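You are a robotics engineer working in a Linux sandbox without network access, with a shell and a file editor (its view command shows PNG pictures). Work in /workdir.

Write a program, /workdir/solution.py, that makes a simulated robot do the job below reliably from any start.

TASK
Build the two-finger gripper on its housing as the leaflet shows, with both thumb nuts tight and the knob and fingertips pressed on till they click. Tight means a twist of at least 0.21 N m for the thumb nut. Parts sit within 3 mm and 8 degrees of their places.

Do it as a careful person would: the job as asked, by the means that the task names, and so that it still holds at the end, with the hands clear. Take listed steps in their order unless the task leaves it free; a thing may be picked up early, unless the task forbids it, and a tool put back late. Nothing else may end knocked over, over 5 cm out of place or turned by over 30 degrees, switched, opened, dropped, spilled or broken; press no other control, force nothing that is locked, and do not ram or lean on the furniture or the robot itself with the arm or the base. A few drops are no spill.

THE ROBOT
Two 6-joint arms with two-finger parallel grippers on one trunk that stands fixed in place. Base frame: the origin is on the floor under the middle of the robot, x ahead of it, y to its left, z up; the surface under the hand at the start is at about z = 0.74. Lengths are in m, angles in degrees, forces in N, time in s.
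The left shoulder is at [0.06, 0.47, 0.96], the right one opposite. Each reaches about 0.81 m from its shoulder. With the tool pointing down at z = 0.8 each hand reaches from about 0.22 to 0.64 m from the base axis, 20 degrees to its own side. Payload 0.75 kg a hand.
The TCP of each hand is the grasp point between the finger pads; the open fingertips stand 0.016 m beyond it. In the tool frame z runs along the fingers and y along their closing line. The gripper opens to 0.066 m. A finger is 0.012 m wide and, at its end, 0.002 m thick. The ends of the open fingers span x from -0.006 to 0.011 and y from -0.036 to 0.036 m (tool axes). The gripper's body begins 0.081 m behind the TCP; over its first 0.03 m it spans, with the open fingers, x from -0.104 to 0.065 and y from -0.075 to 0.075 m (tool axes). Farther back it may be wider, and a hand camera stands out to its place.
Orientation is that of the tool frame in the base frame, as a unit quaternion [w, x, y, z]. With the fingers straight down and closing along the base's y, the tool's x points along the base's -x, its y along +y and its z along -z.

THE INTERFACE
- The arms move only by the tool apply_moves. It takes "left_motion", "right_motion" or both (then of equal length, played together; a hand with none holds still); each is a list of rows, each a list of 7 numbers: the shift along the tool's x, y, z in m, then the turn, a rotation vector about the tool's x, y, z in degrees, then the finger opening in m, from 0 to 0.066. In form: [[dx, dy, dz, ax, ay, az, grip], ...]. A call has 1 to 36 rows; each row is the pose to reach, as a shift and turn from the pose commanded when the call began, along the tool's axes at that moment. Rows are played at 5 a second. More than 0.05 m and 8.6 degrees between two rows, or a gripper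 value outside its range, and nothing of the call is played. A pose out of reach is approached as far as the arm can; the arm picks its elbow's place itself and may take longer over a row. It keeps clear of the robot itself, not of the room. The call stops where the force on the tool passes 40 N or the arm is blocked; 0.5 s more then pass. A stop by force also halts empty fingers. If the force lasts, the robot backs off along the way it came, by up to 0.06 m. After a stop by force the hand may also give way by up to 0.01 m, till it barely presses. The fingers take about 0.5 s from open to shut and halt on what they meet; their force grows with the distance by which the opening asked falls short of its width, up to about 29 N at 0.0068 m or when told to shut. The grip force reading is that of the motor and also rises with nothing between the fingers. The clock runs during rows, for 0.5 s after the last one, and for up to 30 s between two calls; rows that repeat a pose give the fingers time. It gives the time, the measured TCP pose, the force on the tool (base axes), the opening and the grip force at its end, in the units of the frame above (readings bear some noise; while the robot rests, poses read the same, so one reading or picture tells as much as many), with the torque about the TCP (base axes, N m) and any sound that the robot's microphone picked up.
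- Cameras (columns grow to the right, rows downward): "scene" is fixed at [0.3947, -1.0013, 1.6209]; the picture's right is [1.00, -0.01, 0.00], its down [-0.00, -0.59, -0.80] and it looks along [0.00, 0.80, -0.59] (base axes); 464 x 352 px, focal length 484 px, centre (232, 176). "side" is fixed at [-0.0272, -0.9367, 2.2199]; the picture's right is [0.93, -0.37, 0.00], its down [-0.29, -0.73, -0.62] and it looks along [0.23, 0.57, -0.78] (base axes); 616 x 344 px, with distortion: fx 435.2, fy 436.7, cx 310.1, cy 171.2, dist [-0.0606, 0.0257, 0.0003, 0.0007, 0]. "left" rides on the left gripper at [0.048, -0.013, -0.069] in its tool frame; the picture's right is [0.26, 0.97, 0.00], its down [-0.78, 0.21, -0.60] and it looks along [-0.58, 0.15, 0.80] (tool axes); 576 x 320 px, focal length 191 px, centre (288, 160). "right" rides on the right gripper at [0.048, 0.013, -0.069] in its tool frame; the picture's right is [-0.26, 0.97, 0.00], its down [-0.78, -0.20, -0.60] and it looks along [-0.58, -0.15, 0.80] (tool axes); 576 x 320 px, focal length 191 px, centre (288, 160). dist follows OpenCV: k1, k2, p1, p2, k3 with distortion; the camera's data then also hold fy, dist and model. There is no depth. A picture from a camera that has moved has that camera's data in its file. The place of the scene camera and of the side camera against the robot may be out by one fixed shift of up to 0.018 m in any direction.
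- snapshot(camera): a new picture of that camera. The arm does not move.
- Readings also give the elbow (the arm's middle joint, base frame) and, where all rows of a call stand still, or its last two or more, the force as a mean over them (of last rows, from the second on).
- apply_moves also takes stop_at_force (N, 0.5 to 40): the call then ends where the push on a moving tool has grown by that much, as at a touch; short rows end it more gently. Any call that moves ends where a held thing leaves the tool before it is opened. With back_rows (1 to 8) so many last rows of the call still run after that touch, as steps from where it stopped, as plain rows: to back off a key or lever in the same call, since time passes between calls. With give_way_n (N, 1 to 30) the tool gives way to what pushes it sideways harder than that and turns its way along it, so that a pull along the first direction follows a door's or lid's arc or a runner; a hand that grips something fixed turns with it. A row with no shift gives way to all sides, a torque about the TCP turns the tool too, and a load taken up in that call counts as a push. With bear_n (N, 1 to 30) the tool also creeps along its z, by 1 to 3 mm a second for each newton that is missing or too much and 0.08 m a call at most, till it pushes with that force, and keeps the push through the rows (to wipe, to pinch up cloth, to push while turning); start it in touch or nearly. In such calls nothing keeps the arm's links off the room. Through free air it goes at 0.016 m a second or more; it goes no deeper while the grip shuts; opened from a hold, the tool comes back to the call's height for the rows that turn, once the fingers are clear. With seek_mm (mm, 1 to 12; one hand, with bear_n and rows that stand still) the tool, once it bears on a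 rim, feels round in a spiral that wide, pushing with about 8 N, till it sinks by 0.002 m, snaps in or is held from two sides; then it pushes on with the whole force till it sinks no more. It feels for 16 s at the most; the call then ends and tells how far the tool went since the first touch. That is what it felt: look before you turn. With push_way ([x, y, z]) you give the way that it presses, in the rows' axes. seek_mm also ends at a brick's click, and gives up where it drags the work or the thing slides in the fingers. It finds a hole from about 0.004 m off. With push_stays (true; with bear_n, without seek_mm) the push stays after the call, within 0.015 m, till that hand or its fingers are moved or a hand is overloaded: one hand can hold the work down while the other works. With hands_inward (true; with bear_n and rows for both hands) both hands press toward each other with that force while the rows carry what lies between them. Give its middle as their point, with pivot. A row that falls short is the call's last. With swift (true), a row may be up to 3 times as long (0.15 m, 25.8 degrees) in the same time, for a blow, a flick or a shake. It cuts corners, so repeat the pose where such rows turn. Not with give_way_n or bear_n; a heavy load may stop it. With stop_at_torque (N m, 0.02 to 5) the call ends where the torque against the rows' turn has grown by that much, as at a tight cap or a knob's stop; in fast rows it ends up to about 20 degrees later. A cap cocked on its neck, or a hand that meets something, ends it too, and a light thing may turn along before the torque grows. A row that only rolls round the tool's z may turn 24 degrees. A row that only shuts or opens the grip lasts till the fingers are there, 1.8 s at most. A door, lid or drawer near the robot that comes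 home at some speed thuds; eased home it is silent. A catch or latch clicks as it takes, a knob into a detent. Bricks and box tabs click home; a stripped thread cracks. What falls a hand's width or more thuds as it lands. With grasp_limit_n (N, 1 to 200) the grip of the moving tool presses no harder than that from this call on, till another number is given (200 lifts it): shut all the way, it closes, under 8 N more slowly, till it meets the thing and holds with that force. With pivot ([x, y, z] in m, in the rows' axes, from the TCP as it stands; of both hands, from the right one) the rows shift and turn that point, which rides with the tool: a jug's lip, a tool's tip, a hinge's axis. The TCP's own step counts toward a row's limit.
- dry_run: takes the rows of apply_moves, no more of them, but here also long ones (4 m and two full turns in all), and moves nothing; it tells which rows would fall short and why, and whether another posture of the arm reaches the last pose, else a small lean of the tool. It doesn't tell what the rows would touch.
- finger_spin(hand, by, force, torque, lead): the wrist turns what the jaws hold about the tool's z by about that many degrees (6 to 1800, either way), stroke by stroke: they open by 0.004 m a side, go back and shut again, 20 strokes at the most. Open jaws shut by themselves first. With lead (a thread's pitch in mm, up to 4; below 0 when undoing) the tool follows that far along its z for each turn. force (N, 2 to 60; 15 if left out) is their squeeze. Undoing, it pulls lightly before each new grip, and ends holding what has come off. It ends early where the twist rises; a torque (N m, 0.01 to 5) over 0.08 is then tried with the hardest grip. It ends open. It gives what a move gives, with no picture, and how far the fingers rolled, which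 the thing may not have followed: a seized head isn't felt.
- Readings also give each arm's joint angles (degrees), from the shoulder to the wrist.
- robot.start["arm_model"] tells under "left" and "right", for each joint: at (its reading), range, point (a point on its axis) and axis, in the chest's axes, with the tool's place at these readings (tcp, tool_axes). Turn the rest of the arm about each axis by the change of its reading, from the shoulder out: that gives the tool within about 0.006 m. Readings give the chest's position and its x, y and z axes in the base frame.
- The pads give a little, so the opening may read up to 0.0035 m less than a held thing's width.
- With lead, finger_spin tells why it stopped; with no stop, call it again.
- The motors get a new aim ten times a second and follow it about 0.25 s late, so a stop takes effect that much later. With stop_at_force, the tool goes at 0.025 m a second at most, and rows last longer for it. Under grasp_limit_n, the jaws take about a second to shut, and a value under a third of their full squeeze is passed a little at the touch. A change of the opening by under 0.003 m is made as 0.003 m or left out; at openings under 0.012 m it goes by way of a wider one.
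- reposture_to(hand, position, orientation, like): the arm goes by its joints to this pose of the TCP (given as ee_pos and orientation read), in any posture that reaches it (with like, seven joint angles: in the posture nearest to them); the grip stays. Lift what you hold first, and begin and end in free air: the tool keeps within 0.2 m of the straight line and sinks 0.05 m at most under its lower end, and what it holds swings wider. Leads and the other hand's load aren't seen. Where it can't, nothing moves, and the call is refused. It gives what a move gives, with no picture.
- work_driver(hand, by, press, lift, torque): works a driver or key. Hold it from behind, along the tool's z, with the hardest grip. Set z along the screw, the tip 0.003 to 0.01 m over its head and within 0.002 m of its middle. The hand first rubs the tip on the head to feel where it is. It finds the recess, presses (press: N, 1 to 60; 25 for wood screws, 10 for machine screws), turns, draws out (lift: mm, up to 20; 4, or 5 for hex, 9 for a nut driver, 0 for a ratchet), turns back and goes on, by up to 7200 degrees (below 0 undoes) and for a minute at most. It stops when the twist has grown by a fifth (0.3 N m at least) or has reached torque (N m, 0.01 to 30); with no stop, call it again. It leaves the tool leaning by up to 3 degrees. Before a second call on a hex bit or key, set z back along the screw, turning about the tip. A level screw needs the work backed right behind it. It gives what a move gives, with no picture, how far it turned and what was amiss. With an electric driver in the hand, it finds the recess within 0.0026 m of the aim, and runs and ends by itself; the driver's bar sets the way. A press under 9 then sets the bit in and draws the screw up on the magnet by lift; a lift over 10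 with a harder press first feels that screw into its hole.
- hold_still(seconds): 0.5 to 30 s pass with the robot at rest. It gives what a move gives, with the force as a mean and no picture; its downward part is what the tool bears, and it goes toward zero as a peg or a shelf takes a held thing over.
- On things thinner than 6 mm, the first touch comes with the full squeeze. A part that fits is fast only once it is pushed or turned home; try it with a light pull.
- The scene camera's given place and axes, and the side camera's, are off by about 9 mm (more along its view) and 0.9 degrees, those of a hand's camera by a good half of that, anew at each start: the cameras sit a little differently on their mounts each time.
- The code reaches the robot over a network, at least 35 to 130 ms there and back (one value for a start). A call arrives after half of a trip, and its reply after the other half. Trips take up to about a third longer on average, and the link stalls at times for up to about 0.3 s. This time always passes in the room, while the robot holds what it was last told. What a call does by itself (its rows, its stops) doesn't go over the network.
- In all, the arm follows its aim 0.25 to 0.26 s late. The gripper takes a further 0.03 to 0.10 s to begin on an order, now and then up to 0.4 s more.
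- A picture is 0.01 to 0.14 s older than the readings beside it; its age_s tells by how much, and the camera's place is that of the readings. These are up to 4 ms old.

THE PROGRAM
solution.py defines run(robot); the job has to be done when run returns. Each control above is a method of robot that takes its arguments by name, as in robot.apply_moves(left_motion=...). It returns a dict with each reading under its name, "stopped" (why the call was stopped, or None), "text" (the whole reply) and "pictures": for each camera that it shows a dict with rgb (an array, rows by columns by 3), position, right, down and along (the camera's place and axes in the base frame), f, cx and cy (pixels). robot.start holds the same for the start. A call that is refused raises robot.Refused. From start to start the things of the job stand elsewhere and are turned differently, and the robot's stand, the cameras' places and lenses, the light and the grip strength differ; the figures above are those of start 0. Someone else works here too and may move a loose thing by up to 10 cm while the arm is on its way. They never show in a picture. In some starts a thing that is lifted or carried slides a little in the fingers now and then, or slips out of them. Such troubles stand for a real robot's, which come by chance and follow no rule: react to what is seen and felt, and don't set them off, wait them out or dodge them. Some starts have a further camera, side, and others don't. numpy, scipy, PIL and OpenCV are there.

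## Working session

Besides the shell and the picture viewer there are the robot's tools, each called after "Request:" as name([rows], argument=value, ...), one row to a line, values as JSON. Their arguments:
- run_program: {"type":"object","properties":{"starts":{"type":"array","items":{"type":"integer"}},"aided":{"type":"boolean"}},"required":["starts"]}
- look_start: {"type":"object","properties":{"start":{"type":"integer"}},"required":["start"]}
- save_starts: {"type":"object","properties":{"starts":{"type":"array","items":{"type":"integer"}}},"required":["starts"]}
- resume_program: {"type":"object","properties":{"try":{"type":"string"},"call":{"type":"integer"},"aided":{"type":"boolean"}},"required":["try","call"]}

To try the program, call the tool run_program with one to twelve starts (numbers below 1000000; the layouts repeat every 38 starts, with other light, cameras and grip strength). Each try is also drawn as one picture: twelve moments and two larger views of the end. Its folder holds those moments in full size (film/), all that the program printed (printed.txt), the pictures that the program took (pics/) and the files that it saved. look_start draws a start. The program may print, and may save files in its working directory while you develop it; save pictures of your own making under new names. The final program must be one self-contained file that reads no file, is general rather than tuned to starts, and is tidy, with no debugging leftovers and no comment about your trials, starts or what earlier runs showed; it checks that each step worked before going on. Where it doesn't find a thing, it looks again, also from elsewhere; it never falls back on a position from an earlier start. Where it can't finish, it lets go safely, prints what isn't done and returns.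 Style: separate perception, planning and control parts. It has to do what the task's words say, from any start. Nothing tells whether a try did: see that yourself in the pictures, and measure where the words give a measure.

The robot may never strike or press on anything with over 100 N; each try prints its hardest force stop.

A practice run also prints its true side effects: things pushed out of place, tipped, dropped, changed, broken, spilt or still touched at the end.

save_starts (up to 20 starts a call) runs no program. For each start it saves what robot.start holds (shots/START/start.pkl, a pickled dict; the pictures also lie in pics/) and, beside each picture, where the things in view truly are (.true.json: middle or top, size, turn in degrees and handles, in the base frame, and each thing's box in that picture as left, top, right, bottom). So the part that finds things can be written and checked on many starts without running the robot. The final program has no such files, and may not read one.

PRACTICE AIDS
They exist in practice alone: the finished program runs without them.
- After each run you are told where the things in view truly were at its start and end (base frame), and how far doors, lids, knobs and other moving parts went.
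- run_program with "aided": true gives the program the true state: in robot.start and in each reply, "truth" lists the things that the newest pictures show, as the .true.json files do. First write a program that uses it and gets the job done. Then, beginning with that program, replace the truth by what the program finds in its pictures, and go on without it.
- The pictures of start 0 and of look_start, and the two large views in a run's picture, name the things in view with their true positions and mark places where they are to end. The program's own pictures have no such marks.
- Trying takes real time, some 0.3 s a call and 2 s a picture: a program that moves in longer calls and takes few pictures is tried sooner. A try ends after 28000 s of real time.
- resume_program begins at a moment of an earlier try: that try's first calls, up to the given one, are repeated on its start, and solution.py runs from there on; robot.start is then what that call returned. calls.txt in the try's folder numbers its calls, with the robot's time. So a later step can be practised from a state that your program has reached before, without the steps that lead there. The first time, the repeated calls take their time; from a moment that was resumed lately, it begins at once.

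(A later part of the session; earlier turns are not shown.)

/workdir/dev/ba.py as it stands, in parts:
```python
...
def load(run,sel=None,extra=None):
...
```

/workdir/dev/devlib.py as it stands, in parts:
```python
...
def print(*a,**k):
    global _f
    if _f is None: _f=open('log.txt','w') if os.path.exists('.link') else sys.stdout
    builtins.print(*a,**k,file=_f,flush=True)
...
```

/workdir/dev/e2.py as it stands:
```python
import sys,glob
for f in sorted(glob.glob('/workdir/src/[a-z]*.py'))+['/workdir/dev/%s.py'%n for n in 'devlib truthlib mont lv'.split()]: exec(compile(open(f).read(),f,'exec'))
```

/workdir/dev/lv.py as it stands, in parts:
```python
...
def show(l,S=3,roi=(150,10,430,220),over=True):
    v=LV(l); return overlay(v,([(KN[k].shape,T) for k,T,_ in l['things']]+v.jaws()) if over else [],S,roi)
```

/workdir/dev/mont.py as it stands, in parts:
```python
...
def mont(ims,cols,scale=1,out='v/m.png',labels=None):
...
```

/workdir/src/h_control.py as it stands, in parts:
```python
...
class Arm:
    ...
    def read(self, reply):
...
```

```bash
cd /workdir; awk 'NR%6==0' /tmp/mem.log | cut -c1-120; grep -v -E '^  (see|in hand|closed|entry)' runs/026_start4/log.txt | sed -n '18,400p' | cut -c1-260
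```

```text
04:00:35 Mem: 3984 2218 1588 13 403 1766 2.67 0.99 0.76 8/151 5396 1
04:03:36 Mem: 3984 2183 1662 13 363 1800 7.76 3.91 1.92 10/155 5444 1
04:06:36 Mem: 3984 2084 1722 13 404 1900 1.72 2.94 1.91 3/156 5488 1
04:09:36 Mem: 3984 1991 1808 13 413 1993 0.94 1.91 1.68 2/156 5530 1
04:12:36 Mem: 3984 1715 2056 13 441 2269 0.61 1.35 1.50 2/153 5573 1
04:15:36 Mem: 3984 1478 2301 13 434 2505 0.76 0.98 1.31 3/148 5634 1
04:18:36 Mem: 3984 1474 2316 13 422 2509 0.28 0.71 1.15 2/148 5677 1
04:21:36 Mem: 3984 1212 2616 13 386 2772 0.14 0.48 0.98 2/144 5730 1
04:24:37 Mem: 3984 932 2898 13 384 3052 0.12 0.34 0.83 2/139 5782 1
04:27:37 Mem: 3984 923 2992 13 299 3061 0.05 0.22 0.70 2/137 5824 1
04:30:37 Mem: 3984 928 3029 13 256 3055 0.13 0.17 0.59 2/136 5867 1
04:33:37 Mem: 3984 932 3022 13 259 3052 0.01 0.10 0.49 2/135 5909 1
04:36:37 Mem: 3984 640 3367 13 201 3344 0.00 0.05 0.39 2/133 5963 1
04:39:37 Mem: 3984 637 3380 13 180 3346 0.17 0.09 0.35 1/130 6005 1
04:42:37 Mem: 3984 636 3385 13 173 3348 0.26 0.16 0.33 1/129 6047 1
04:45:37 Mem: 3984 625 3401 13 162 3359 0.02 0.09 0.27 1/130 6090 1
04:48:37 Mem: 3984 627 3398 13 164 3356 0.27 0.16 0.27 3/130 6132 1
  DOWN [ 0.55 -0.8  -0.3  -0.25 -0.22 -0.02]
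  SEATED motor [ 0.08 -0.07  0.55] 0.76
CHECKPOINT 3 call 171
INSTALL dowel pin left lean 8 w 0.01 cost 2.4 t 205
  lower 13.1/0(0.4,-1.0)2 12.3/2(0.5,-1.1)6 11.9/4(0.7,-1.0)14
  SEEK [ 0.61 -0.09 -0.64 -2.01 -0.07 -1.83] the left tool went since the first touch: [0.0002, 0.0016, -0.0015]
  DOWN [ 0.39  0.04 -0.79 -2.   -0.03 -1.72]
  SEATED dowel pin [0. 0. 0.] -1.00 0.39 0.10 0.32
  SEATED dowel pin [-0.22  0.09  0.16] 0.63
  SEATED dowel pin [0.01 0.05 0.06] 0.67
CHECKPOINT 4 call 202
INSTALL dowel pin left lean 29 w 0.01 cost 11.7 t 255
  lower 12.8/0(1.0,-1.0)3 9.0/-1(0.1,-0.2)2 8.0/1(-0.1,-0.1)3 5.2/1(0.1,-0.3)3 0.8/-1(-0.1,-0.3)2 0.4/2(0.1,-0.7)12 0.4/5(0.0,-0.7)12
  DOWN [ 0.09 -0.67  0.32 -0.14  0.2   0.23]
  SEATED dowel pin [-0.01  0.08  0.25] 0.69
CHECKPOINT 5 call 231
INSTALL rack guide left lean -15 w 0.056 cost 4.9 t 295
  lower 48.2/-2(-0.2,0.5)-1 45.1/-1(0.1,0.1)-4 42.6/-0(0.1,0.2)-1 .. 8.9/-1(-0.2,0.3)-1 6.1/-0(0.1,-0.1)0 4.4/1(-0.1,-0.1)0 1.5/0(0.1,-0.2)-1 0.6/2(0.2,-0.5)10 0.5/4(0.2,-0.5)8
  DOWN [ 0.1  -0.11  0.28 -0.11 -0.03  0.18]
  SEATED rack guide [ 0.1  -0.26  0.39] 0.65
CHECKPOINT 6 call 271
INSTALL pinion right lean 0 w 0.012 cost 0.0 t 267
  lower 19.5/1(-0.2,-0.4)-1 17.7/2(0.3,0.1)1 15.8/2(0.1,-0.2)2 .. 9.8/1(0.4,0.5)2 7.7/2(-0.2,0.7)2 4.7/1(-0.1,0.5)3 1.1/0(0.1,0.6)2 1.0/2(0.1,0.6)8 0.7/5(0.5,1.1)16
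  DOWN [ 0.19  0.31  0.94 -0.02  0.04 -0.14]
  SEATED pinion [-0.05 -0.09  0.49] 0.63
CHECKPOINT 7 call 303
INSTALL rack right lean 0 w 0.014 cost 0.4 t 367
  lower 10.7/-2(-0.3,-1.1)-3 8.2/-0(-0.2,0.6)2 5.0/-1(-0.9,-0.6)-0 3.1/1(0.1,0.6)2 0.5/1(-0.2,0.0)8 0.4/3(-0.3,0.2)4 0.4/5(0.1,0.8)9
  DOWN [-0.26  0.01  0.53 -0.01 -0.04 -0.02]
  SEATED rack [-0.1  -0.01  0.03] 0.53 0.49 0.49 0.37
CHECKPOINT 8 call 335
INSTALL rack right lean -8 w 0.014 cost 1.9 t 397
  lower 11.2/-1(-0.2,-0.4)2 9.4/1(-0.3,-0.7)-1 7.7/2(0.2,0.2)2 4.2/1(0.1,0.4)2 2.4/1(-0.1,0.2)2 0.5/2(0.2,0.8)1 -0.4/3(0.4,0.9)7
  DOWN [ 0.31  0.53 -0.38  0.09 -0.23 -0.12]
  SEATED rack [ 0.05 -0.17  0.22] 0.71
CHECKPOINT 9 call 367
INSTALL cover left lean 22 w 0.056 cost 8.2 t 338
  lower 26.1/-0(0.7,-0.4)0 25.6/2(0.3,-0.4)-1 22.0/1(-0.1,-0.2)1 .. 10.7/0(0.1,-0.2)1 7.6/-1(0.4,-0.3)-1 4.2/-1(0.6,0.1)-3 2.5/1(-0.3,-0.5)0 0.4/1(-0.1,-0.5)1 0.1/3(0.2,-0.7)12
  DOWN [ 0.19 -0.59  0.08 -0.23 -0.2  -0.1 ]
  SEATED cover [-0.02 -0.08  0.32] 0.77
CHECKPOINT 10 call 405
INSTALL guide bush right lean 0 w 0.022 cost 1.7 t 433
  lower 24.7/-1(-0.4,-0.3)3 21.7/-0(0.6,0.1)-1 19.4/0(0.1,-0.4)2 .. 9.5/1(1.0,0.7)4 6.4/1(0.4,-0.1)10 4.1/1(-0.1,-0.6)2 1.1/0(0.9,0.5)2 -0.5/1(0.4,-0.0)11 -0.5/4(0.4,-0.0)8
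  DOWN [ 0.65 -0.18 -0.18  0.09 -0.27 -0.  ]
  SEATED guide bush [-0.23 -0.24 -0.18] 0.71
CHECKPOINT 11 call 439
INSTALL knob right lean 0 w 0.022 cost 0.3 t 503
    [call 468] heard: snap
  lower 7.1/-0(-0.2,-0.5)3 5.9/1(0.2,0.1)9 5.3/3(0.5,0.5)12 5.1/6(0.8,0.9)11 1.1/4(0.7,1.2)9 0.5/6(1.0,1.4)13 0.4/8(1.1,1.4)14 -0.2/10(1.5,1.9)19heard: snap
  DOWN [ 1.13  1.2   0.45  0.32 -0.36 -0.01]
  SEATED knob [-0.13  0.01 -0.28] 0.73
CHECKPOINT 12 call 473
INSTALL washer left lean 8 w 0.023 cost 1.1 t 472
  lower 11.0/0(0.1,0.1)3 8.0/-0(-0.2,0.3)2 6.2/1(-0.1,-0.0)2 3.6/1(-0.3,0.2)2
  DOWN [-0.66  0.15  3.81  0.03  0.01 -0.07]
  SEATED washer [ 0.12 -0.05 -0.07] 0.72
CHECKPOINT 13 call 508
INSTALL washer right lean 0 w 0.023 cost 1.1 t 540
  lower 9.9/-1(-0.4,-0.2)2 7.4/0(0.5,0.3)-0 4.2/-1(-0.1,-0.4)2 1.4/-0(-0.3,-0.5)-1
  DOWN [-0.3  -0.69  1.22 -0.12  0.18  0.01]
  SEATED washer [-0.15 -0.09  0.25] 0.68
CHECKPOINT 14 call 535
INSTALL thumb nut right lean 8 w 0.027 cost 1.0 t 604
  lower 10.2/2(-0.3,-0.4)-1 7.0/1(-0.3,-0.6)-0 6.9/4(-0.0,-0.3)15
  DOWN [-0.   -0.25  6.74 -0.14  0.18  0.05]
  first stroke 88 [ -9.5 -15.1   1. ] [ 0.17 -0.02  0.06] 
  SEATED thumb nut [ 0.07 -0.01  6.36] 0.63
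STROKES left 0 [360.  72.]
  stroke 288 gap 6.1 [-0.76 -0.17  4.92] [ 3.6 -4.6  6.9] [0.16 0.13 0.03] g 26.8 
  stroke 287 gap 5.0 [-0.45 -0.42  1.81] [-4.8  4.2  1.3] [0.04 0.   0.05] g 26.0 
  stroke 288 gap 3.9 [-0.75 -0.13  1.09] [ 1.  -0.6 -0.5] [ 0.22 -0.1   0.03] g 26.8 
  stroke 288 gap 2.9 [-1.08 -0.    0.57] [ 5.4 -6.   4.8] [0.38 0.04 0.01] g 26.2 
  stroke 287 gap 1.8 [-0.61 -0.34 -1.06] [ -6.    6.8 -11.5] [ 0.03 -0.02  0.02] g 26.6 
  stroke 288 gap 0.7 [-1.12  0.2  -0.03] [ 4.1 -5.8 -2. ] [0.11 0.03 0.  ] g 26.4 
    [call 616] stopped in row 7 (left hand): the torque grew by the amount asked
  stroke 50 gap -0.1 [ 1.05 -0.06  0.52] [ 0.9 -2.9  0.6] [ 0.2   0.02 -0.15] g 26.4 stopped in row 7 (left hand): the torque grew by the amount asked
  run down 1776 gap -0.3
  tighten 0.30 idle [-0.02  0.03  0.01  0.02  0.01  0.    0.02  0.    0.02] 4:M0.23 e1.0 F11 | 9:M0.31 e0.9 F6
CHECKPOINT 15 call 643
INSTALL thumb nut right lean 0 w 0.027 cost 0.0 t 636
  lower 8.6/1(0.6,0.0)3 7.1/2(0.6,-0.2)14 7.1/4(0.6,-0.1)16
  DOWN [ 0.38 -0.28  6.87 -0.12  0.15  0.14]
  first stroke 128 [ 2.   3.7 -2.6] [0.01 0.03 0.08] 
  SEATED thumb nut [-0.23 -0.08  6.42] 0.67
STROKES right 0 [ 112. -176.]
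  stroke 287 gap 6.3 [0.45 0.37 2.58] [-4.4 -3.1  5.7] [-0.03  0.    0.08] g 26.6 
  stroke 287 gap 5.3 [ 0.55 -0.92  0.72] [3.3 0.5 3.9] [-0.16  0.33  0.07] g 26.6 
  stroke 288 gap 4.4 [ 0.64 -0.32  0.84] [-4.2 -3.2 -0.3] [0.11 0.09 0.07] g 26.2 
  stroke 287 gap 3.3 [ 0.27 -0.72  0.68] [2.  1.4 0.7] [0.08 0.16 0.03] g 26.8 
  stroke 287 gap 2.3 [ 0.38 -0.83  0.26] [-1.7 -1.2  0.3] [0.1  0.25 0.03] g 26.2 
  stroke 288 gap 1.2 [ 0.7  -0.9  -0.15] [4.1 3.6 0.4] [0.02 0.4  0.1 ] g 26.8 
    [call 717] stopped in row 3 (right hand): the torque grew by the amount asked
  stroke 5 gap 0.2 [-0.43 -0.03 -0.95] [-0.8  0.1  1.4] [-0.19 -0.22 -0.06] g 26.2 stopped in row 3 (right hand): the torque grew by the amount asked
  run down 1730 gap 0.1
  tighten 0.30 idle [ 0.05  0.    0.02  0.    0.05  0.02 -0.01 -0.01 -0.05] 4:M0.25 e0.4 F2 | 9:M0.22 e0.4 F8 | 14:M0.22 e0.2 F8 | 19:M0.31 e0.2 F2
CHECKPOINT 16 call 746
INSTALL finger right lean 0 w 0.02 cost 0.8 t 953
  lower 18.7/1(0.2,0.9)2 16.2/1(0.5,1.0)4 15.9/3(0.5,0.6)1 12.8/3(0.6,0.3)1 5.5/-2(-0.1,-0.6)-2 1.2/-2(0.4,0.3)10 1.0/2(0.6,0.7)14 1.1/5(0.8,0.7)15
  DOWN [ 0.58  0.11  1.35  0.   -0.11  0.01]
  SEATED finger [ 0.01 -0.25  0.86] 0.57 0.49 0.29 0.29 0.33
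CHECKPOINT 17 call 778
INSTALL finger right lean 0 w 0.02 cost 1.3 t 984
  lower 15.4/-2(-0.4,-0.5)-1 13.4/0(-0.1,0.1)3 12.5/2(0.2,0.6)2 6.2/-2(-0.4,-0.0)2 3.3/-0(-0.8,-0.6)-2 1.1/0(-0.1,-0.1)2 1.1/3(0.4,0.6)14 1.1/5(0.4,0.9)16
  DOWN [ 0.34  0.51  1.2   0.02 -0.13 -0.07]
  SEATED finger [ 0.39 -0.44  0.92] 0.62
CHECKPOINT 18 call 811
INSTALL fingertip right lean 8 w 0.021 cost 0.6 t 1018
  SLID 0.64 0.73 [-1.52 -0.21  1.89 -0.3   4.93 -0.02]
    [call 837] heard: snap
  lower 13.7/0(-0.2,0.3)3 11.1/0(-0.3,0.2)1 9.4/1(0.4,0.3)4 .. 3.8/0(0.0,0.8)3 0.6/-0(0.3,-0.5)2 -0.5/1(0.1,-0.4)2 -0.7/4(1.3,1.4)11 -0.9/6(1.7,2.0)12 -1.9/8(1.4,1.9)17heard: snap
  DOWN [ 0.35  0.26 -1.68 -0.31  0.19 -0.08]
  SEATED fingertip [-0.23 -0.57 -1.54] 0.73
CHECKPOINT 19 call 842
INSTALL fingertip right lean 22 w 0.021 cost 7.1 t 1048
  SLID 0.66 0.72 [-0.82 -0.01  0.53 -0.01  4.12 -0.03]
  lower 12.0/0(-0.4,0.2)6 11.8/2(-0.4,0.1)1 8.7/2(-1.5,-0.1)3 .. 0.7/11(1.6,3.2)16 0.6/14(1.8,3.5)14 0.6/16(2.2,4.0)17 0.4/18(2.3,4.5)18 0.1/21(2.2,4.9)19 -0.2/23(2.6,5.8)22
    [call 883] heard: snap
  SLID 0.63 0.78 [-0.68 -0.06 -0.11 -0.2   4.76 -0.01]
  DOWN [-0.11 -0.43 -0.15 -4.5   0.75 -0.26]
  SEATED fingertip [-0.8  -0.53 -2.47] 0.77
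END 20 real 2123 s, cpu 169 s
```

View /workdir/runs/026_start4/film.png

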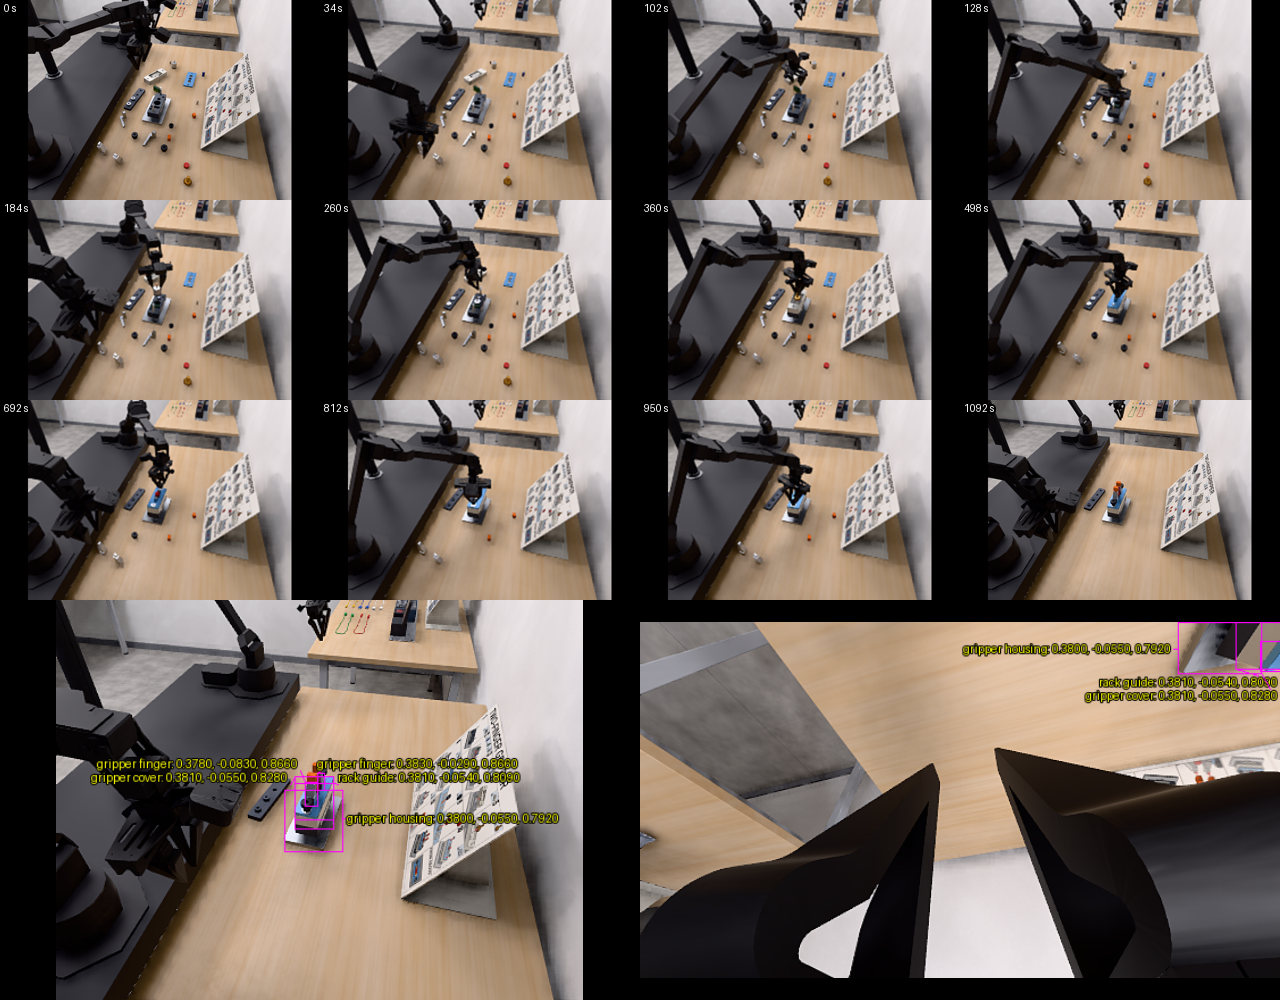

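```bash
cd /workdir; cat > dev/lg.sh <<'E'
#!/bin/bash
# lg.sh run start fromCheckpoint [lines] [width]
sed -n "/^CHECKPOINT $3 /,\$p" runs/$1_start$2/log.txt | grep -v -E '^  (in hand|closed|entry|File|  )' | head -${4:-40} | cut -c1-${5:-200}
E
chmod +x dev/lg.sh; for s in 0 1 2 3 5; do echo "== $s"; grep -E '^(SETBACK|REFOUND|MOVE|END|  find|  again|travel)' runs/026_start$s/log.txt | cut -c1-150 | uniq -c | head -24; done
```

```text
== 0
      1   find fingertip 17 e0.41 c0.12 [ 403.47 -269.73] 7 e0.65 c-0.50 [ 544.59 -218.53]
      1   find knob 11 e0.30 c0.09 [413.09 -75.39] -30 e0.06 c-0.66 [423.41 -52.51]
      1   find pinion 18 e0.21 c0.52 [ 449.16 -168.12] 4 e0.16 c0.49 [ 192.12 -365.48]
      1   find guide bush 16 e0.39 c0.14 [ 476.83 -277.97] 5 e0.27 c0.56 [190.11 -39.17]
      2   find rack 41 e0.29 c0.70 [ 308.87 -247.76] 36 e0.23 c0.78 [ 631.61 -288.93]
      2   find finger 44 e0.32 c0.68 [502.97   9.29] 33 e0.33 c0.63 [212.97  41.61]
      1   again fingertip 17 e0.41 c0.12 [ 403.47 -269.73] 10 e0.95 c0.10 [ 540.91 -214.69]
      1   again fingertip 52 e0.55 c0.60 [ 400.11 -266.69]
      1   again knob 43 e0.58 c0.45 [411.41 -70.19]
      1   again pinion 30 e0.27 c0.73 [ 443.8  -167.64] 3 e0.19 c0.38 [ 189.16 -438.2 ]
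      1   again pinion 44 e0.34 c0.70 [ 439.16 -166.6 ] 2 e0.26 c0.12 [180.52  34.52]
      1   again guide bush 37 e0.48 c0.56 [ 472.51 -273.09]
      1   again rack 44 e0.30 c0.77 [ 620.49 -286.2 ] 39 e0.28 c0.68 [ 300.49 -249.4 ]
      1   again rack 65 e0.34 c0.83 [ 616.88 -284.34] 50 e0.35 c0.70 [ 300.49 -247.21]
      1   again rack 50 e0.35 c0.70 [ 300.49 -247.21] 24 e0.32 c0.71 [628.43 284.13]
      1   again finger 60 e0.42 c0.72 [501.05   7.53] 28 e0.31 c0.67 [212.33  41.93]
      1   again finger 28 e0.33 c0.64 [210.65  42.33] 23 e0.35 c0.80 [607.93 284.17]
      1 SETBACK the dowel pin is not where it was
      1   find dowel pin 29 e0.54 c0.76 [322.34 259.12]
      1 REFOUND dowel pin False [-0.21 -1.03 -0.01]
      1 SETBACK the dowel pin is not where it was
      1   find dowel pin 28 e0.53 c0.76 [322.34 259.  ]
      1 REFOUND dowel pin False [ 0.08 -0.09 -0.  ]
      1 SETBACK the dowel pin is not where it was
== 1
      1 SETBACK the dowel pin is not where it was
      1   find dowel pin 28 e0.51 c0.80 [ 295.46 -173.54]
      1 REFOUND dowel pin False [-0.17 -0.44 -0.  ]
      1   find rack 53 e0.41 c0.57 [595.02 -44.63] 6 e0.49 c0.21 [491.15   1.71]
      1 REFOUND rack False [ 1.88 -1.78  0.02]
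      9 SETBACK the rack can't be reached
      1 END 8 real 900 s, cpu 130 s
== 2
      1 MOVE capacitor left lean 0 w 0.016 cost 0.0 t 124
      1 MOVE dowel pin right lean -29 w 0.01 cost 16.3 t 256
      9 SETBACK the cover can't be reached
      1 END 9 real 836 s, cpu 114 s
== 3
      1 SETBACK the capacitor is not where it was
      1   find capacitor 40 e0.63 c0.54 [260.29 200.28]
      1 REFOUND capacitor False [ 6.21 76.88  0.  ]
      1   find guide bush 52 e0.74 c0.79 [ 606.24 -191.68]
      1 REFOUND guide bush False [0.25 0.98 0.  ]
      1 MOVE rack right lean -15 w 0.014 cost 8.1 t 416
      1 SETBACK something beside the washer is not where it was
      1   find finger 51 e0.46 c0.64 [241.05  45.9 ]
      1 REFOUND finger False [ 0.48  0.93 -0.  ]
      1 SETBACK something beside the washer is not where it was
      1   find finger 54 e0.48 c0.67 [241.05  45.91]
      1 REFOUND finger False [0.3 0.4 0. ]
      1 SETBACK something beside the washer is not where it was
      1   find finger 53 e0.47 c0.67 [241.21  45.99]
      1 REFOUND finger False [ 0.24  0.12 -0.  ]
      1 SETBACK something beside the washer is not where it was
      1   find finger 54 e0.48 c0.66 [241.21  45.86]
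      1 REFOUND finger False [-0.09  0.19 -0.  ]
      1 SETBACK something beside the washer is not where it was
      1   find finger 53 e0.48 c0.66 [241.05  45.79]
      1 REFOUND finger False [0.32 0.45 0.  ]
      1 SETBACK something beside the washer is not where it was
      1   find finger 54 e0.48 c0.67 [241.05  45.93]
      1 REFOUND finger False [0.27 0.04 0.  ]
== 5
      1   find cover 256 e0.80 c0.90 [492.69 226.35]
      1   find dowel pin 20 e0.47 c0.74 [549.73 165.85]
      1 REFOUND cover False [-0.72  0.07  0.  ]
      1 REFOUND dowel pin False [0.27 0.06 0.  ]
      1   find finger 49 e0.44 c0.53 [ 353.2  -226.41]
      1 REFOUND finger False [ 0.88  1.09 -0.  ]
      1 SETBACK the dowel pin is not where it was
      1   find dowel pin 29 e0.56 c0.75 [318.82  29.08]
      1 REFOUND dowel pin False [-0.19  1.21 -0.  ]
      1 SETBACK the dowel pin is not where it was
      1   find dowel pin 29 e0.56 c0.76 [318.82  28.95]
      1 REFOUND dowel pin False [ 0.23 -0.06 -0.  ]
      1 SETBACK the housing is not where it was
      1   find housing 266 e0.68 c0.94 [470.4    0.56]
      1 REFOUND housing False [ 0.12 -1.24  0.02]
      1   find thumb nut 74 e0.75 c0.80 [ 317.6  -168.58]
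      1 REFOUND thumb nut False [ 0.19  0.1  -0.  ]
      1 SETBACK the cover did not go in
      8 SETBACK there is no room to put the cover down
      1 END 9 real 1441 s, cpu 133 s
```

```bash
cd /workdir; cat dev/lv.py dev/mont.py dev/devlib.py | cut -c1-250; dev/lg.sh 026 5 7 70 210
```

```text
KN={k.name:k for k in globals().values() if isinstance(k,Kind)}
class LV(View):
    def __init__(s,l):
        s.l=l; s.rgb=cv2.imdecode(l['jpg'],1); s.size=np.array([576,320]); s.focal=l.get('f',191.3); s.centre=np.array([287.5,159.5]); s.opening=l['g']; s.T0=l['T']; s.M=inverse(l['T'])@l['tool']; s.set(l['T'])
        white=max(float(np.percentile(s.rgb[::4,::4].max(2),85)),40.0); s.tones=cv2.GaussianBlur((s.rgb.astype(np.float32)*(0.9/white))**0.6,(0,0),0.6)
    def set(s,T): s.T=T; s.eye=T[:3,3]; s.tool=T@s.M
def loadlog(d): return pickle.load(open('/workdir/runs/%s/log.pkl'%d,'rb'))
def show(l,S=3,roi=(150,10,430,220),over=True):
    v=LV(l); return overlay(v,([(KN[k].shape,T) for k,T,_ in l['things']]+v.jaws()) if over else [],S,roi)
import sys,pickle,numpy as np,cv2
def mont(ims,cols,scale=1,out='v/m.png',labels=None):
    h=max(i.shape[0] for i in ims); w=max(i.shape[1] for i in ims)
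    h=int(h*scale); w=int(w*scale)
    rows=(len(ims)+cols-1)//cols
    M=np.zeros((rows*h,cols*w,3),np.uint8)
    for k,im in enumerate(ims):
        im=np.ascontiguousarray(im)
        if scale!=1: im=cv2.resize(im,None,fx=scale,fy=scale,interpolation=cv2.INTER_CUBIC if scale>1 else cv2.INTER_AREA)[:h,:w].copy()
        else: im=im.copy()
        cv2.putText(im,str(labels[k] if labels else k),(3,14),0,0.5,(255,0,255),1)
        M[k//cols*h:k//cols*h+im.shape[0],k%cols*w:k%cols*w+im.shape[1]]=im
    cv2.imwrite(out,M[...,::-1])
if sys.argv[0].endswith('mont.py'):
    L=pickle.load(open(sys.argv[1]+'/log.pkl','rb'))
    idx=eval(sys.argv[2]) if len(sys.argv)>2 else range(len(L))
    mont([L[i]['pic']['rgb'] for i in idx],int(sys.argv[3]) if len(sys.argv)>3 else 3,float(sys.argv[4]) if len(sys.argv)>4 else 1,labels=[f"{i} {L[i]['tag']}" for i in idx])
import pickle,os,sys,time,builtins,json
np.set_printoptions(precision=2,suppress=True,linewidth=170)
_f=None
def print(*a,**k):
    global _f
    if _f is None: _f=open('log.txt','w') if os.path.exists('.link') else sys.stdout
    builtins.print(*a,**k,file=_f,flush=True)
def mmdeg(x): return np.r_[x[:3]*1e3,np.degrees(x[3:])]
def overlay(view,bodies,S=2,roi=None,gamma=0.8,col=(255,0,255)):
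    im=(255*np.clip(view.rgb/np.percentile(view.rgb,97),0,1)**gamma).astype(np.uint8); h,w=im.shape[:2]
    x0,y0,x1,y1=roi or (0,0,w,h)
    im=cv2.warpAffine(im,np.array([[S,0,-S*x0+(S-1)/2],[0,S,-S*y0+(S-1)/2]],float),(int((x1-x0)*S),int((y1-y0)*S)),flags=cv2.INTER_CUBIC)
    for k,(sh,T) in enumerate(bodies):
        idx=visible_samples(view,sh,T,bodies[:k]+bodies[k+1:])
        if not len(idx): continue
        uv=(view.project(carry(T,sh.points[idx]))-[x0,y0])*S+(S-1)/2
        if S<3: uv=uv[::2]
        for u in uv: cv2.circle(im,(int(round(u[0]*16)),int(round(u[1]*16))),8 if S<5 else 14,col,-1,cv2.LINE_AA,4)
    return im
CHECKPOINT 7 call 364
INSTALL rack right lean 15 w 0.014 cost 3.6 t 394
  see #98 [ 0.59 -0.81  0.31] housing 0.60 washer h 0.00 finger 0.24 finger 0.44
  see #99 [-0.18 -0.08  0.16] housing 0.62 washer h 0.14 thumb nu 0.00 finger 0.45
  see #100 [0.27 0.03 0.43] housing 0.67 rack 0.54 finger 0.36 finger 0.37
  see #101 [-1.21  0.99 -1.42] housing 0.51 rack 0.50 rack 0.40 finger 0.40
  see #102 [-0.23  0.1  -0.04] housing 0.49 rack 0.50 rack 0.44
  lower 15.1/2(0.2,-0.1)-1 13.7/3(-0.1,0.3)1 11.1/3(-0.4,0.1)1 8.0/2(-0.5,0.1)1 7.7/4(-0.5,0.1)1 3.1/2(-0.8,-0.4)1 2.5/4(-0.4,-0.0)0 0.5/4(0.2,0.3)1 0.1/7(0.8,0.9)13
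  SLID 0.63 0.72 [ 0.42  0.02 -0.11  0.07  1.56  0.36]
  see #103 [ 0.13 -0.03  0.14] housing 0.53 rack 0.72
  DOWN [-1.71 -0.47  1.17 -0.42  1.76 -0.45]
  see #104  housing 0.47 rack 0.42 finger 0.45
  SEATED rack [ 0.05 -0.28 -0.31] 0.53 0.45 0.18 0.18
CHECKPOINT 8 call 399
INSTALL rack right lean -22 w 0.014 cost 7.7 t 452
  see #105 [-0.07 -0.4  -0.44] housing 0.55 thumb nu 0.00 finger 0.33 finger 0.00
  see #106 [-0.05 -0.11  0.06] thumb nu 0.08 finger 0.24 finger 0.06
  see #107 [-0.04  0.15  0.13] thumb nu 0.27 rack 0.56 finger 0.28
  see #108 [-0.42  0.21 -0.35] housing 0.53 rack 0.41 rack 0.55 finger 0.41
  SLID 0.47 0.57 [-0.35 -0.06  1.   -0.26  3.11  0.34]
  see #109 [ 0.02 -0.21  0.16] housing 0.55 rack 0.42 rack 0.57
  lower 12.8/-0(0.7,-0.1)-2 11.3/1(0.2,0.8)-2 10.1/2(-0.0,0.6)-4 6.4/1(-0.1,-0.4)0 6.1/3(1.5,1.4)-3 6.1/6(1.4,2.1)-0 3.5/6(0.9,2.5)-1 -0.4/4(1.2,3.0)3 3.1/10(0.7,4.8)-4
  SEEK [ 6.41 -3.35 -1.6   2.25 -2.35 -1.03] the right tool went since the first touch: [0.0041, -0.0069, -0.0011]
  see #110 [ 0.06  0.01 -0.09] housing 0.57 thumb nu 0.06 pinion 0.39 rack 0.41 rack 0.63 finger 0.44
  DOWN [ 6.89 -3.29 -0.62  2.41 -2.14 -0.83]
  see #111 [-0.16  0.04  0.36] housing 0.57 rack 0.52
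  lower 13.4/1(0.9,1.2)0 9.0/-0(0.5,0.4)-3 8.6/2(0.6,0.6)0 8.2/4(1.4,1.4)5 7.3/6(2.4,1.9)7
  SEEK [ 5.36  2.58 -1.8   0.48 -0.87 -0.02] the right tool went since the first touch: [0.0026, -0.0001, -0.0088] stopped in row 2 (right hand): it sank and bears again, or is held from two side
  see #112 [ 0.27 -0.21 -0.1 ] housing 0.56 thumb nu 0.07 pinion 0.18 rack 0.29 finger 0.43
  DOWN [ 5.53  2.28 -1.9   0.49 -0.88 -0.02]
  see #113 [-0.06  0.13  0.01] housing 0.56 pinion 0.44 rack 0.26
  lower 12.8/1(-0.3,0.2)-1 6.2/-3(-1.1,-0.8)1 5.9/2(-0.6,-0.1)0 3.7/3(0.0,0.9)-0 0.2/2(-0.1,0.6)0 -2.3/2(4.1,-0.1)8 -2.4/4(4.3,-0.1)9
  SLID 0.28 0.45 [ 4.86 -0.02  0.22 -0.09 -7.09  0.09]
  see #114 [-0.2   0.2   0.14] housing 0.56 thumb nu 0.11 rack 0.45 finger 0.45
  DOWN [ 4.71 -1.34 -0.56 -1.95  6.18 -0.32]
  see #115 [ 0.17  0.01 -0.03] housing 0.53 thumb nu 0.07 rack 0.40 finger 0.42
  lower 9.5/-1(-0.3,-1.7)1 7.3/0(-0.6,-1.1)1 6.0/2(1.1,0.3)2 5.8/4(1.3,-0.3)2 5.3/6(2.9,0.9)7
  SEEK [ 8.48  5.22 -5.27 -0.19  0.15 -0.83] the right tool went since the first touch: [0.0069, 0.0047, -0.0104]
  see #116 [-0.04 -0.31 -0.15] housing 0.55 thumb nu 0.07 rack 0.22
  DOWN [ 8.4   4.81 -5.41 -0.23  0.16 -0.84]
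  see #117 [0.14 0.22 0.21] housing 0.54 thumb nu 0.06 rack 0.20
  lower 13.3/2(0.1,0.8)2 11.2/2(0.1,0.8)1 7.1/0(0.2,0.4)1 .. 1.9/3(0.3,0.8)2 -0.6/3(1.0,1.5)2 -1.5/4(1.6,1.7)3 -2.5/6(3.1,1.3)4 -2.6/8(3.2,1.2)5 -3.4/10(4.0,1.8)5
  see #118 [-0.09 -0.   -0.33] housing 0.55 thumb nu 0.08 rack 0.23
  DOWN [ 3.72  1.02 -2.86  0.14 -0.74  0.03]
  see #119 [ 0.19 -0.11  0.18] housing 0.51 thumb nu 0.09 rack 0.21 finger 0.43
  lower 12.4/1(1.9,0.9)-3 11.6/3(0.4,1.7)-3 5.3/-1(0.8,0.1)0 1.3/-2(0.6,-0.3)-3 0.4/2(0.5,0.7)1 -0.8/3(1.8,0.7)4 -2.1/4(2.9,1.3)6
  see #120 [-0.03  0.14  0.06] housing 0.54 thumb nu 0.08 rack 0.22
  DOWN [ 3.11  0.61 -2.2   0.46 -0.63  0.11]
  see #121  housing 0.55 rack 0.33 finger 0.21
  SEATED rack [0. 0. 0.] 0.33 0.25 0.24 0.25
  see #124  housing 0.59 rack 0.30
  SEATED rack [0. 0. 0.] 0.30 0.19 0.17 0.20
  see #125  housing 0.52 rack 0.44 rack 0.13
  SEATED rack [0. 0. 0.] 0.13 0.16 0.08 0.11
CHECKPOINT 9 call 527
  find thumb nut 74 e0.75 c0.80 [ 317.6  -168.58]
REFOUND thumb nut False [ 0.19  0.1  -0.  ]
INSTALL cover left lean 22 w 0.056 cost 8.1 t 418
  see #130 [-0.3   0.51 -0.77] 
  see #131 [-0.15 -0.02 -0.06] 
  see #132 [ 0.03 -0.    0.12] cover 0.63
  see #133 [0.08 0.12 0.48] cover 0.61
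  see #134 [-0.05  0.03  0.11] cover 0.62
  lower 27.7/1(0.7,-0.7)-1 26.8/2(0.6,-0.7)0 25.2/3(0.5,-0.6)2 21.4/2(0.3,-0.7)6 21.3/4(0.4,-1.0)4
  SEEK [-1.7  -1.28 15.49 -2.09 -1.21  1.22] the left tool went since the first touch: [-0.0025, 0.0004, -0.0058] stopped in row 2 (left hand): it sank and bears again, or is held from two sides
  SLID 0.21 0.40 [-3.24  0.13 -1.68 -0.51  6.91 -0.9 ]
  SLID 0.40 0.63 [ 1.88 -0.15  1.07  0.38  4.98  1.  ]
  see #135 [0.39 0.42 0.64] housing 0.28 cover 0.63
  DOWN [-0.56 -3.68 16.6   9.47  1.73  1.14]
  see #136 [-0.13 -0.13 -0.45] cover 0.61 finger 0.42
```

```bash
cd /workdir; cat >> dev/lv.py <<'E'
def loadlog(d):
    L=[]
    with open('/workdir/runs/%s/log.pks'%d,'rb') as f:
        while True:
            try: L.append(pickle.load(f))
            except EOFError: return L
E
cat > dev/pv.py <<'E'
# pv.py run_startS "idx expr" cols S roi over
exec(open('/workdir/dev/e2.py').read())
a=sys.argv; L=loadlog(a[1]); idx=list(eval(a[2])); cols=int(a[3]) if len(a)>3 else 3; S=float(a[4]) if len(a)>4 else 1.5
roi=eval(a[5]) if len(a)>5 else (150,10,430,220); over=eval(a[6]) if len(a)>6 else True
ims=[];lab=[]
for i in idx:
    for o in ([over] if over!=2 else [False,True]): ims.append(show(L[i],S,roi,o)); lab.append('%d %s'%(i,L[i]['tag']))
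mont(ims,cols,labels=lab)
E
python3 dev/pv.py 026_start5 "[102,104,108,109,110,111]" 3 2.4 "(190,20,390,200)"
```

```text
(no output)
```

View /workdir/v/m.png

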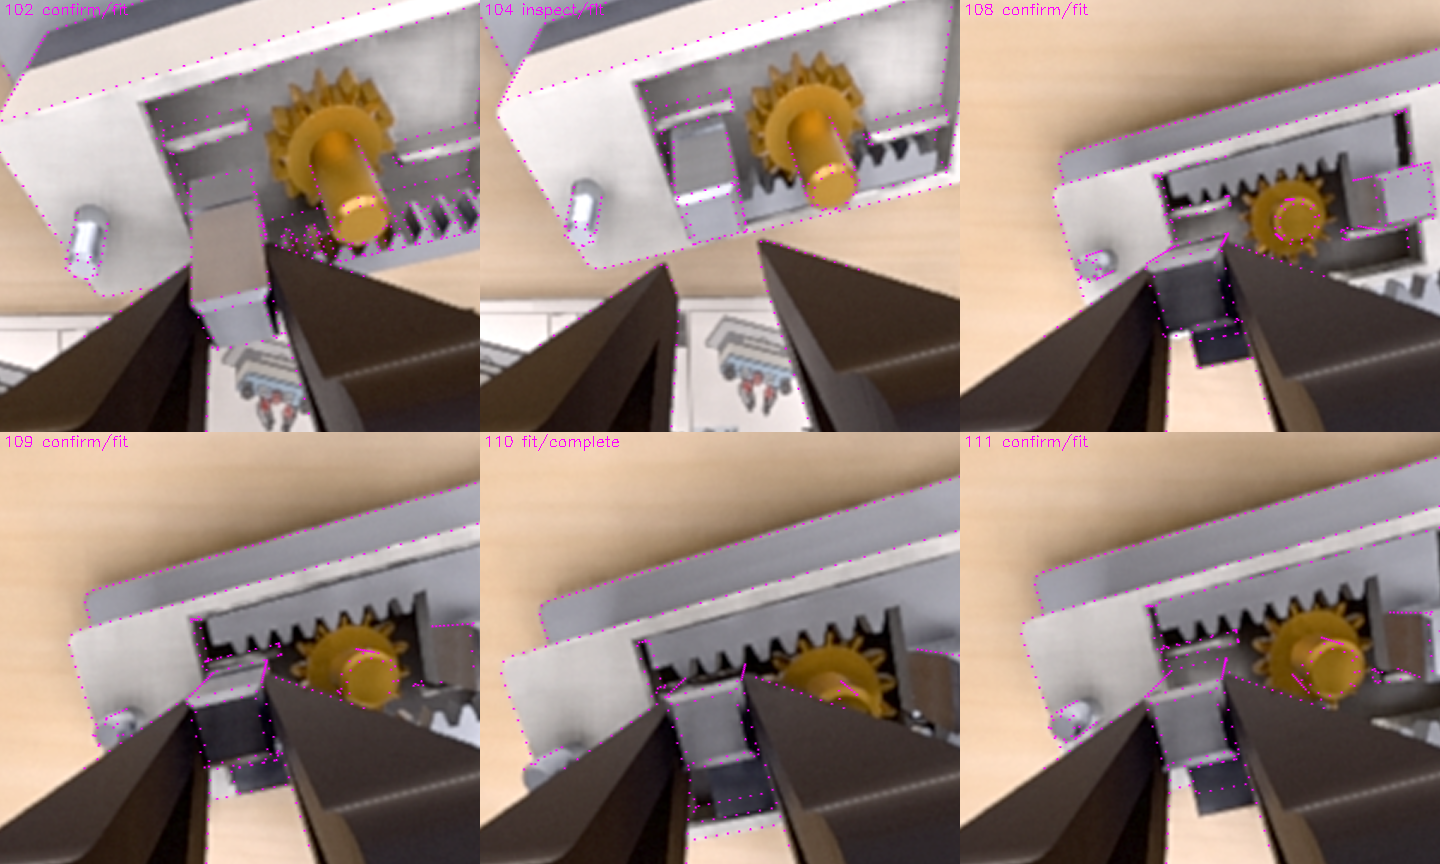

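```bash
cd /workdir; python3 dev/pv.py 026_start5 "[109,110,111,125]" 2 2.5 "(200,20,490,230)"
```

```text
(no output)
```

View /workdir/v/m.png

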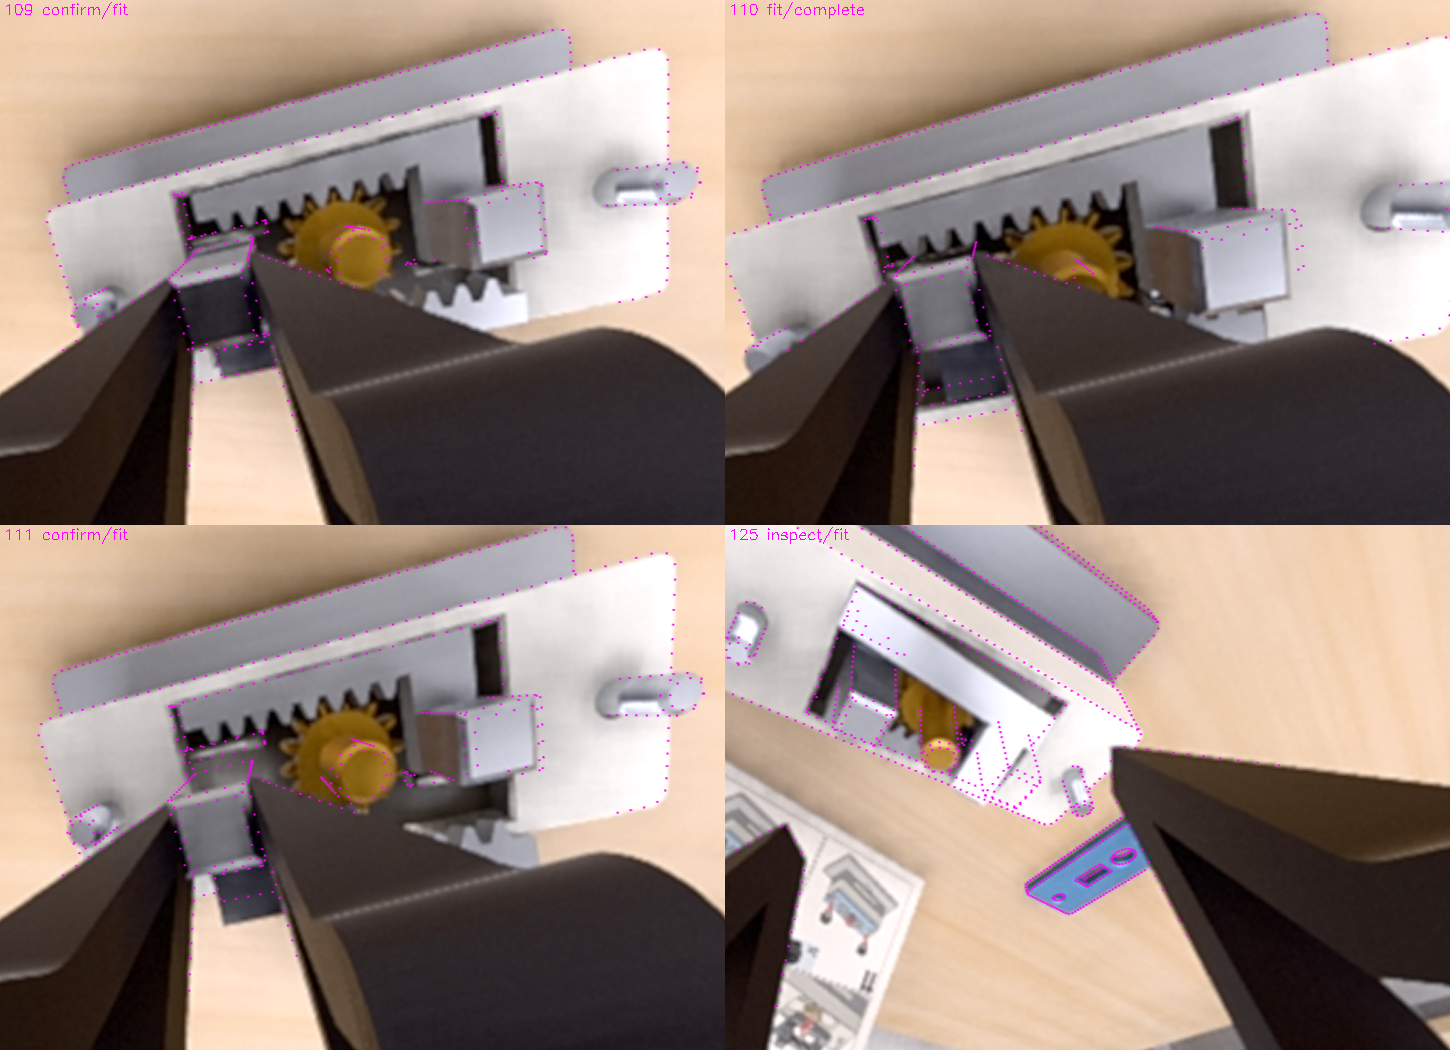

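```bash
cd /workdir; for s in 0 1 3 5; do echo "== $s"; grep -B1 -E '^SETBACK.*where' runs/026_start$s/log.txt | grep -v '^--' | paste - - | cut -c1-190 | head -16; done; cat dev/truthlib.py | cut -c1-200; python3 -c "
import json,glob
d=json.load(open(sorted(glob.glob('shots/1/pics/*right*.true.json'))[0])); print(str(d)[:900])"
```

```text
== 0
  see #56 [ 0.15 -0.41  0.17] housing 0.52 washer h 0.17 dowel pi 0.26	SETBACK the dowel pin is not where it was
  see #61 [-0.43 -0.19 -0.18] housing 0.51 washer h 0.08 dowel pi 0.25	SETBACK the dowel pin is not where it was
  see #66 [-0.28 -0.14 -0.03] housing 0.53 washer h 0.09 dowel pi 0.25	SETBACK the dowel pin is not where it was
  see #71 [-0.45  0.09 -0.29] housing 0.53 washer h 0.09 dowel pi 0.43 dowel pi 0.27	SETBACK the dowel pin is not where it was
  see #134 [-0.62 -0.25  0.06] housing 0.34 pinion 0.02 rack 0.38 rack 0.35 finger 0.35	SETBACK the rack is not where it was
  see #271 [-0.08 -0.1  -0.12] housing 0.49 rack gui 0.37 thumb nu 0.21 rack 0.43 finger 0.24	SETBACK the finger is not where it was
  see #276 [ 0.13 -0.59 -0.35] housing 0.50 rack gui 0.37 thumb nu 0.18 finger 0.25 finger 0.00	SETBACK the finger is not where it was
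  see #281 [ 0.15 -0.47 -0.39] housing 0.49 rack gui 0.40 thumb nu 0.19 rack 0.42 finger 0.26 finger 0.00	SETBACK the finger is not where it was
  see #286 [ 0.49 -0.35 -0.4 ] housing 0.49 rack gui 0.38 thumb nu 0.19 finger 0.23 finger 0.00	SETBACK the finger is not where it was
  see #291 [ 0.01 -0.45 -0.35] housing 0.49 rack gui 0.38 thumb nu 0.12 finger 0.25 finger 0.00	SETBACK the finger is not where it was
  see #296 [ 0.1  -0.65 -0.18] housing 0.44 rack gui 0.40 thumb nu 0.13 finger 0.24 finger 0.01	SETBACK the finger is not where it was
  see #301 [-0.28  0.01  0.1 ] housing 0.42 rack gui 0.41 thumb nu 0.15 finger 0.24 finger 0.01	SETBACK the finger is not where it was
  see #306 [ 0.12 -0.71 -0.25] housing 0.48 rack gui 0.40 thumb nu 0.28 finger 0.22 finger 0.00	SETBACK the finger is not where it was
== 1
  see #55 [-0.68 -0.03  0.47] housing 0.62 dowel pi 0.34	SETBACK the dowel pin is not where it was
== 3
  see #33 [-0.01 -0.6   0.09] housing 0.68 capacito 0.00	SETBACK the capacitor is not where it was
  see #125 [-0.27  0.25  0.01] housing 0.65 cover 0.05 rack gui 0.38 finger 0.10	SETBACK something beside the washer is not where it was
  see #131 [-0.05  0.02 -0.1 ] housing 0.64 cover 0.03 rack gui 0.40 finger 0.15	SETBACK something beside the washer is not where it was
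  see #137 [-0.07 -0.02 -0.24] housing 0.66 cover 0.05 rack gui 0.40 finger 0.16	SETBACK something beside the washer is not where it was
  see #143 [ 0.07  0.   -0.19] housing 0.65 cover 0.05 finger 0.09	SETBACK something beside the washer is not where it was
  see #149 [-0.24  0.06 -0.11] housing 0.66 cover 0.06 rack gui 0.38 finger 0.10	SETBACK something beside the washer is not where it was
  see #155 [-0.04  0.19  0.01] housing 0.64 rack gui 0.44 finger 0.16	SETBACK something beside the washer is not where it was
  see #161 [0.07 0.03 0.01] housing 0.64 cover 0.07 rack gui 0.26 finger 0.12	SETBACK something beside the washer is not where it was
  see #166 [ 0.23 -0.23  0.05] housing 0.56 rack gui 0.38 finger 0.19	SETBACK something beside the washer is not where it was
  see #172 [-0.23  0.08 -0.28] housing 0.64 cover 0.12 finger 0.09	SETBACK something beside the washer is not where it was
== 5
  see #55 [-0.06 -0.39  0.09] housing 0.37 dowel pi 0.26	SETBACK the dowel pin is not where it was
  see #60 [-0.64 -0.31 -0.45] housing 0.34 dowel pi 0.28	SETBACK the dowel pin is not where it was
  see #89 [ 0.54 -0.05 -0.71] housing 0.34 pinion 0.52 motor 0.21 finger 0.37	SETBACK the housing is not where it was
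TK={'gripper housing':HOUSING,'motor':MOTOR,'driver board':BOARD,'capacitor':CAPACITOR,'rack guide':GUIDE,'gripper cover':COVER,'pinion':PINION,'guide bush':BUSH,'dowel pin':PIN,'toothed rack':RACK,'t
TOFF={RACK:(0,-7.6,0),FINGER:(2,0,0)}
def truth(start): return json.load(open(f'/workdir/shots/{start}/pics/000_scene.true.json'))['things']
def tpose(t): return about_z(t['yaw'],[t['centre'][0],t['centre'][1],t['foot_top_z'][0]])@frame(np.array(TOFF.get(TK[t['name']],(0,0,0)))*MM)
LEAF=Shape(Solid('white',rect(160,640,0,690,130),rect(10,640,270,765,130)),spacing=50)
{'time_s': 0.0, 'things': [{'name': 'gripper housing', 'centre': [0.449, -0.042, 0.792], 'size': [0.19, 0.1, 0.104], 'yaw': -93.0, 'tilt': 0, 'foot_top_z': [0.74, 0.844], 'box': [317, 68, 422, 136]}, {'name': 'motor', 'centre': [0.362, -0.031, 0.772], 'size': [0.032, 0.032, 0.063], 'yaw': -91.0, 'tilt': 0, 'foot_top_z': [0.74, 0.803], 'box': [361, 46, 388, 71]}, {'name': 'driver board', 'centre': [0.314, 0.339, 0.756], 'size': [0.012, 0.04, 0.033], 'yaw': 170.0, 'tilt': 0, 'foot_top_z': [0.74, 0.773]}, {'name': 'capacitor', 'centre': [0.421, 0.151, 0.756], 'size': [0.016, 0.016, 0.032], 'yaw': -83.0, 'tilt': 0, 'foot_top_z': [0.74, 0.772], 'box': [470, 57, 494, 71]}, {'name': 'rack guide', 'centre': [0.46, 0.284, 0.755], 'size': [0.15, 0.056, 0.03], 'yaw': -104.0, 'tilt': 0, 'foot_top_z': [0.74, 0.77], 'box': [500, 46, 576, 85]}, {'name': 'gripper cover', 'centre': [0.663, 0.32, 0.744], 
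```

```bash
cd /workdir; cat > dev/pv2.py <<'E'
# pv2.py "[(run,idx),...]" cols S roi over
exec(open('/workdir/dev/e2.py').read())
a=sys.argv; items=eval(a[1]); cols=int(a[2]); S=float(a[3]); roi=eval(a[4]); over=eval(a[5]) if len(a)>5 else True
ims=[];lab=[];C={}
for r,i in items:
    if r not in C: C[r]=loadlog(r)
    for o in ([over] if over!=2 else [False,True]): ims.append(show(C[r][i],S,roi,o)); lab.append('%s %d %s'%(r,i,C[r][i]['tag']))
mont(ims,cols,labels=lab)
E
python3 dev/pv2.py "[('026_start0',56),('026_start0',134),('026_start0',271),('026_start1',55),('026_start3',125),('026_start5',55),('026_start5',89),('026_start5',60),('026_start0',61)]" 3 1.7 "(150,0,430,200)"
```

```text
(no output)
```

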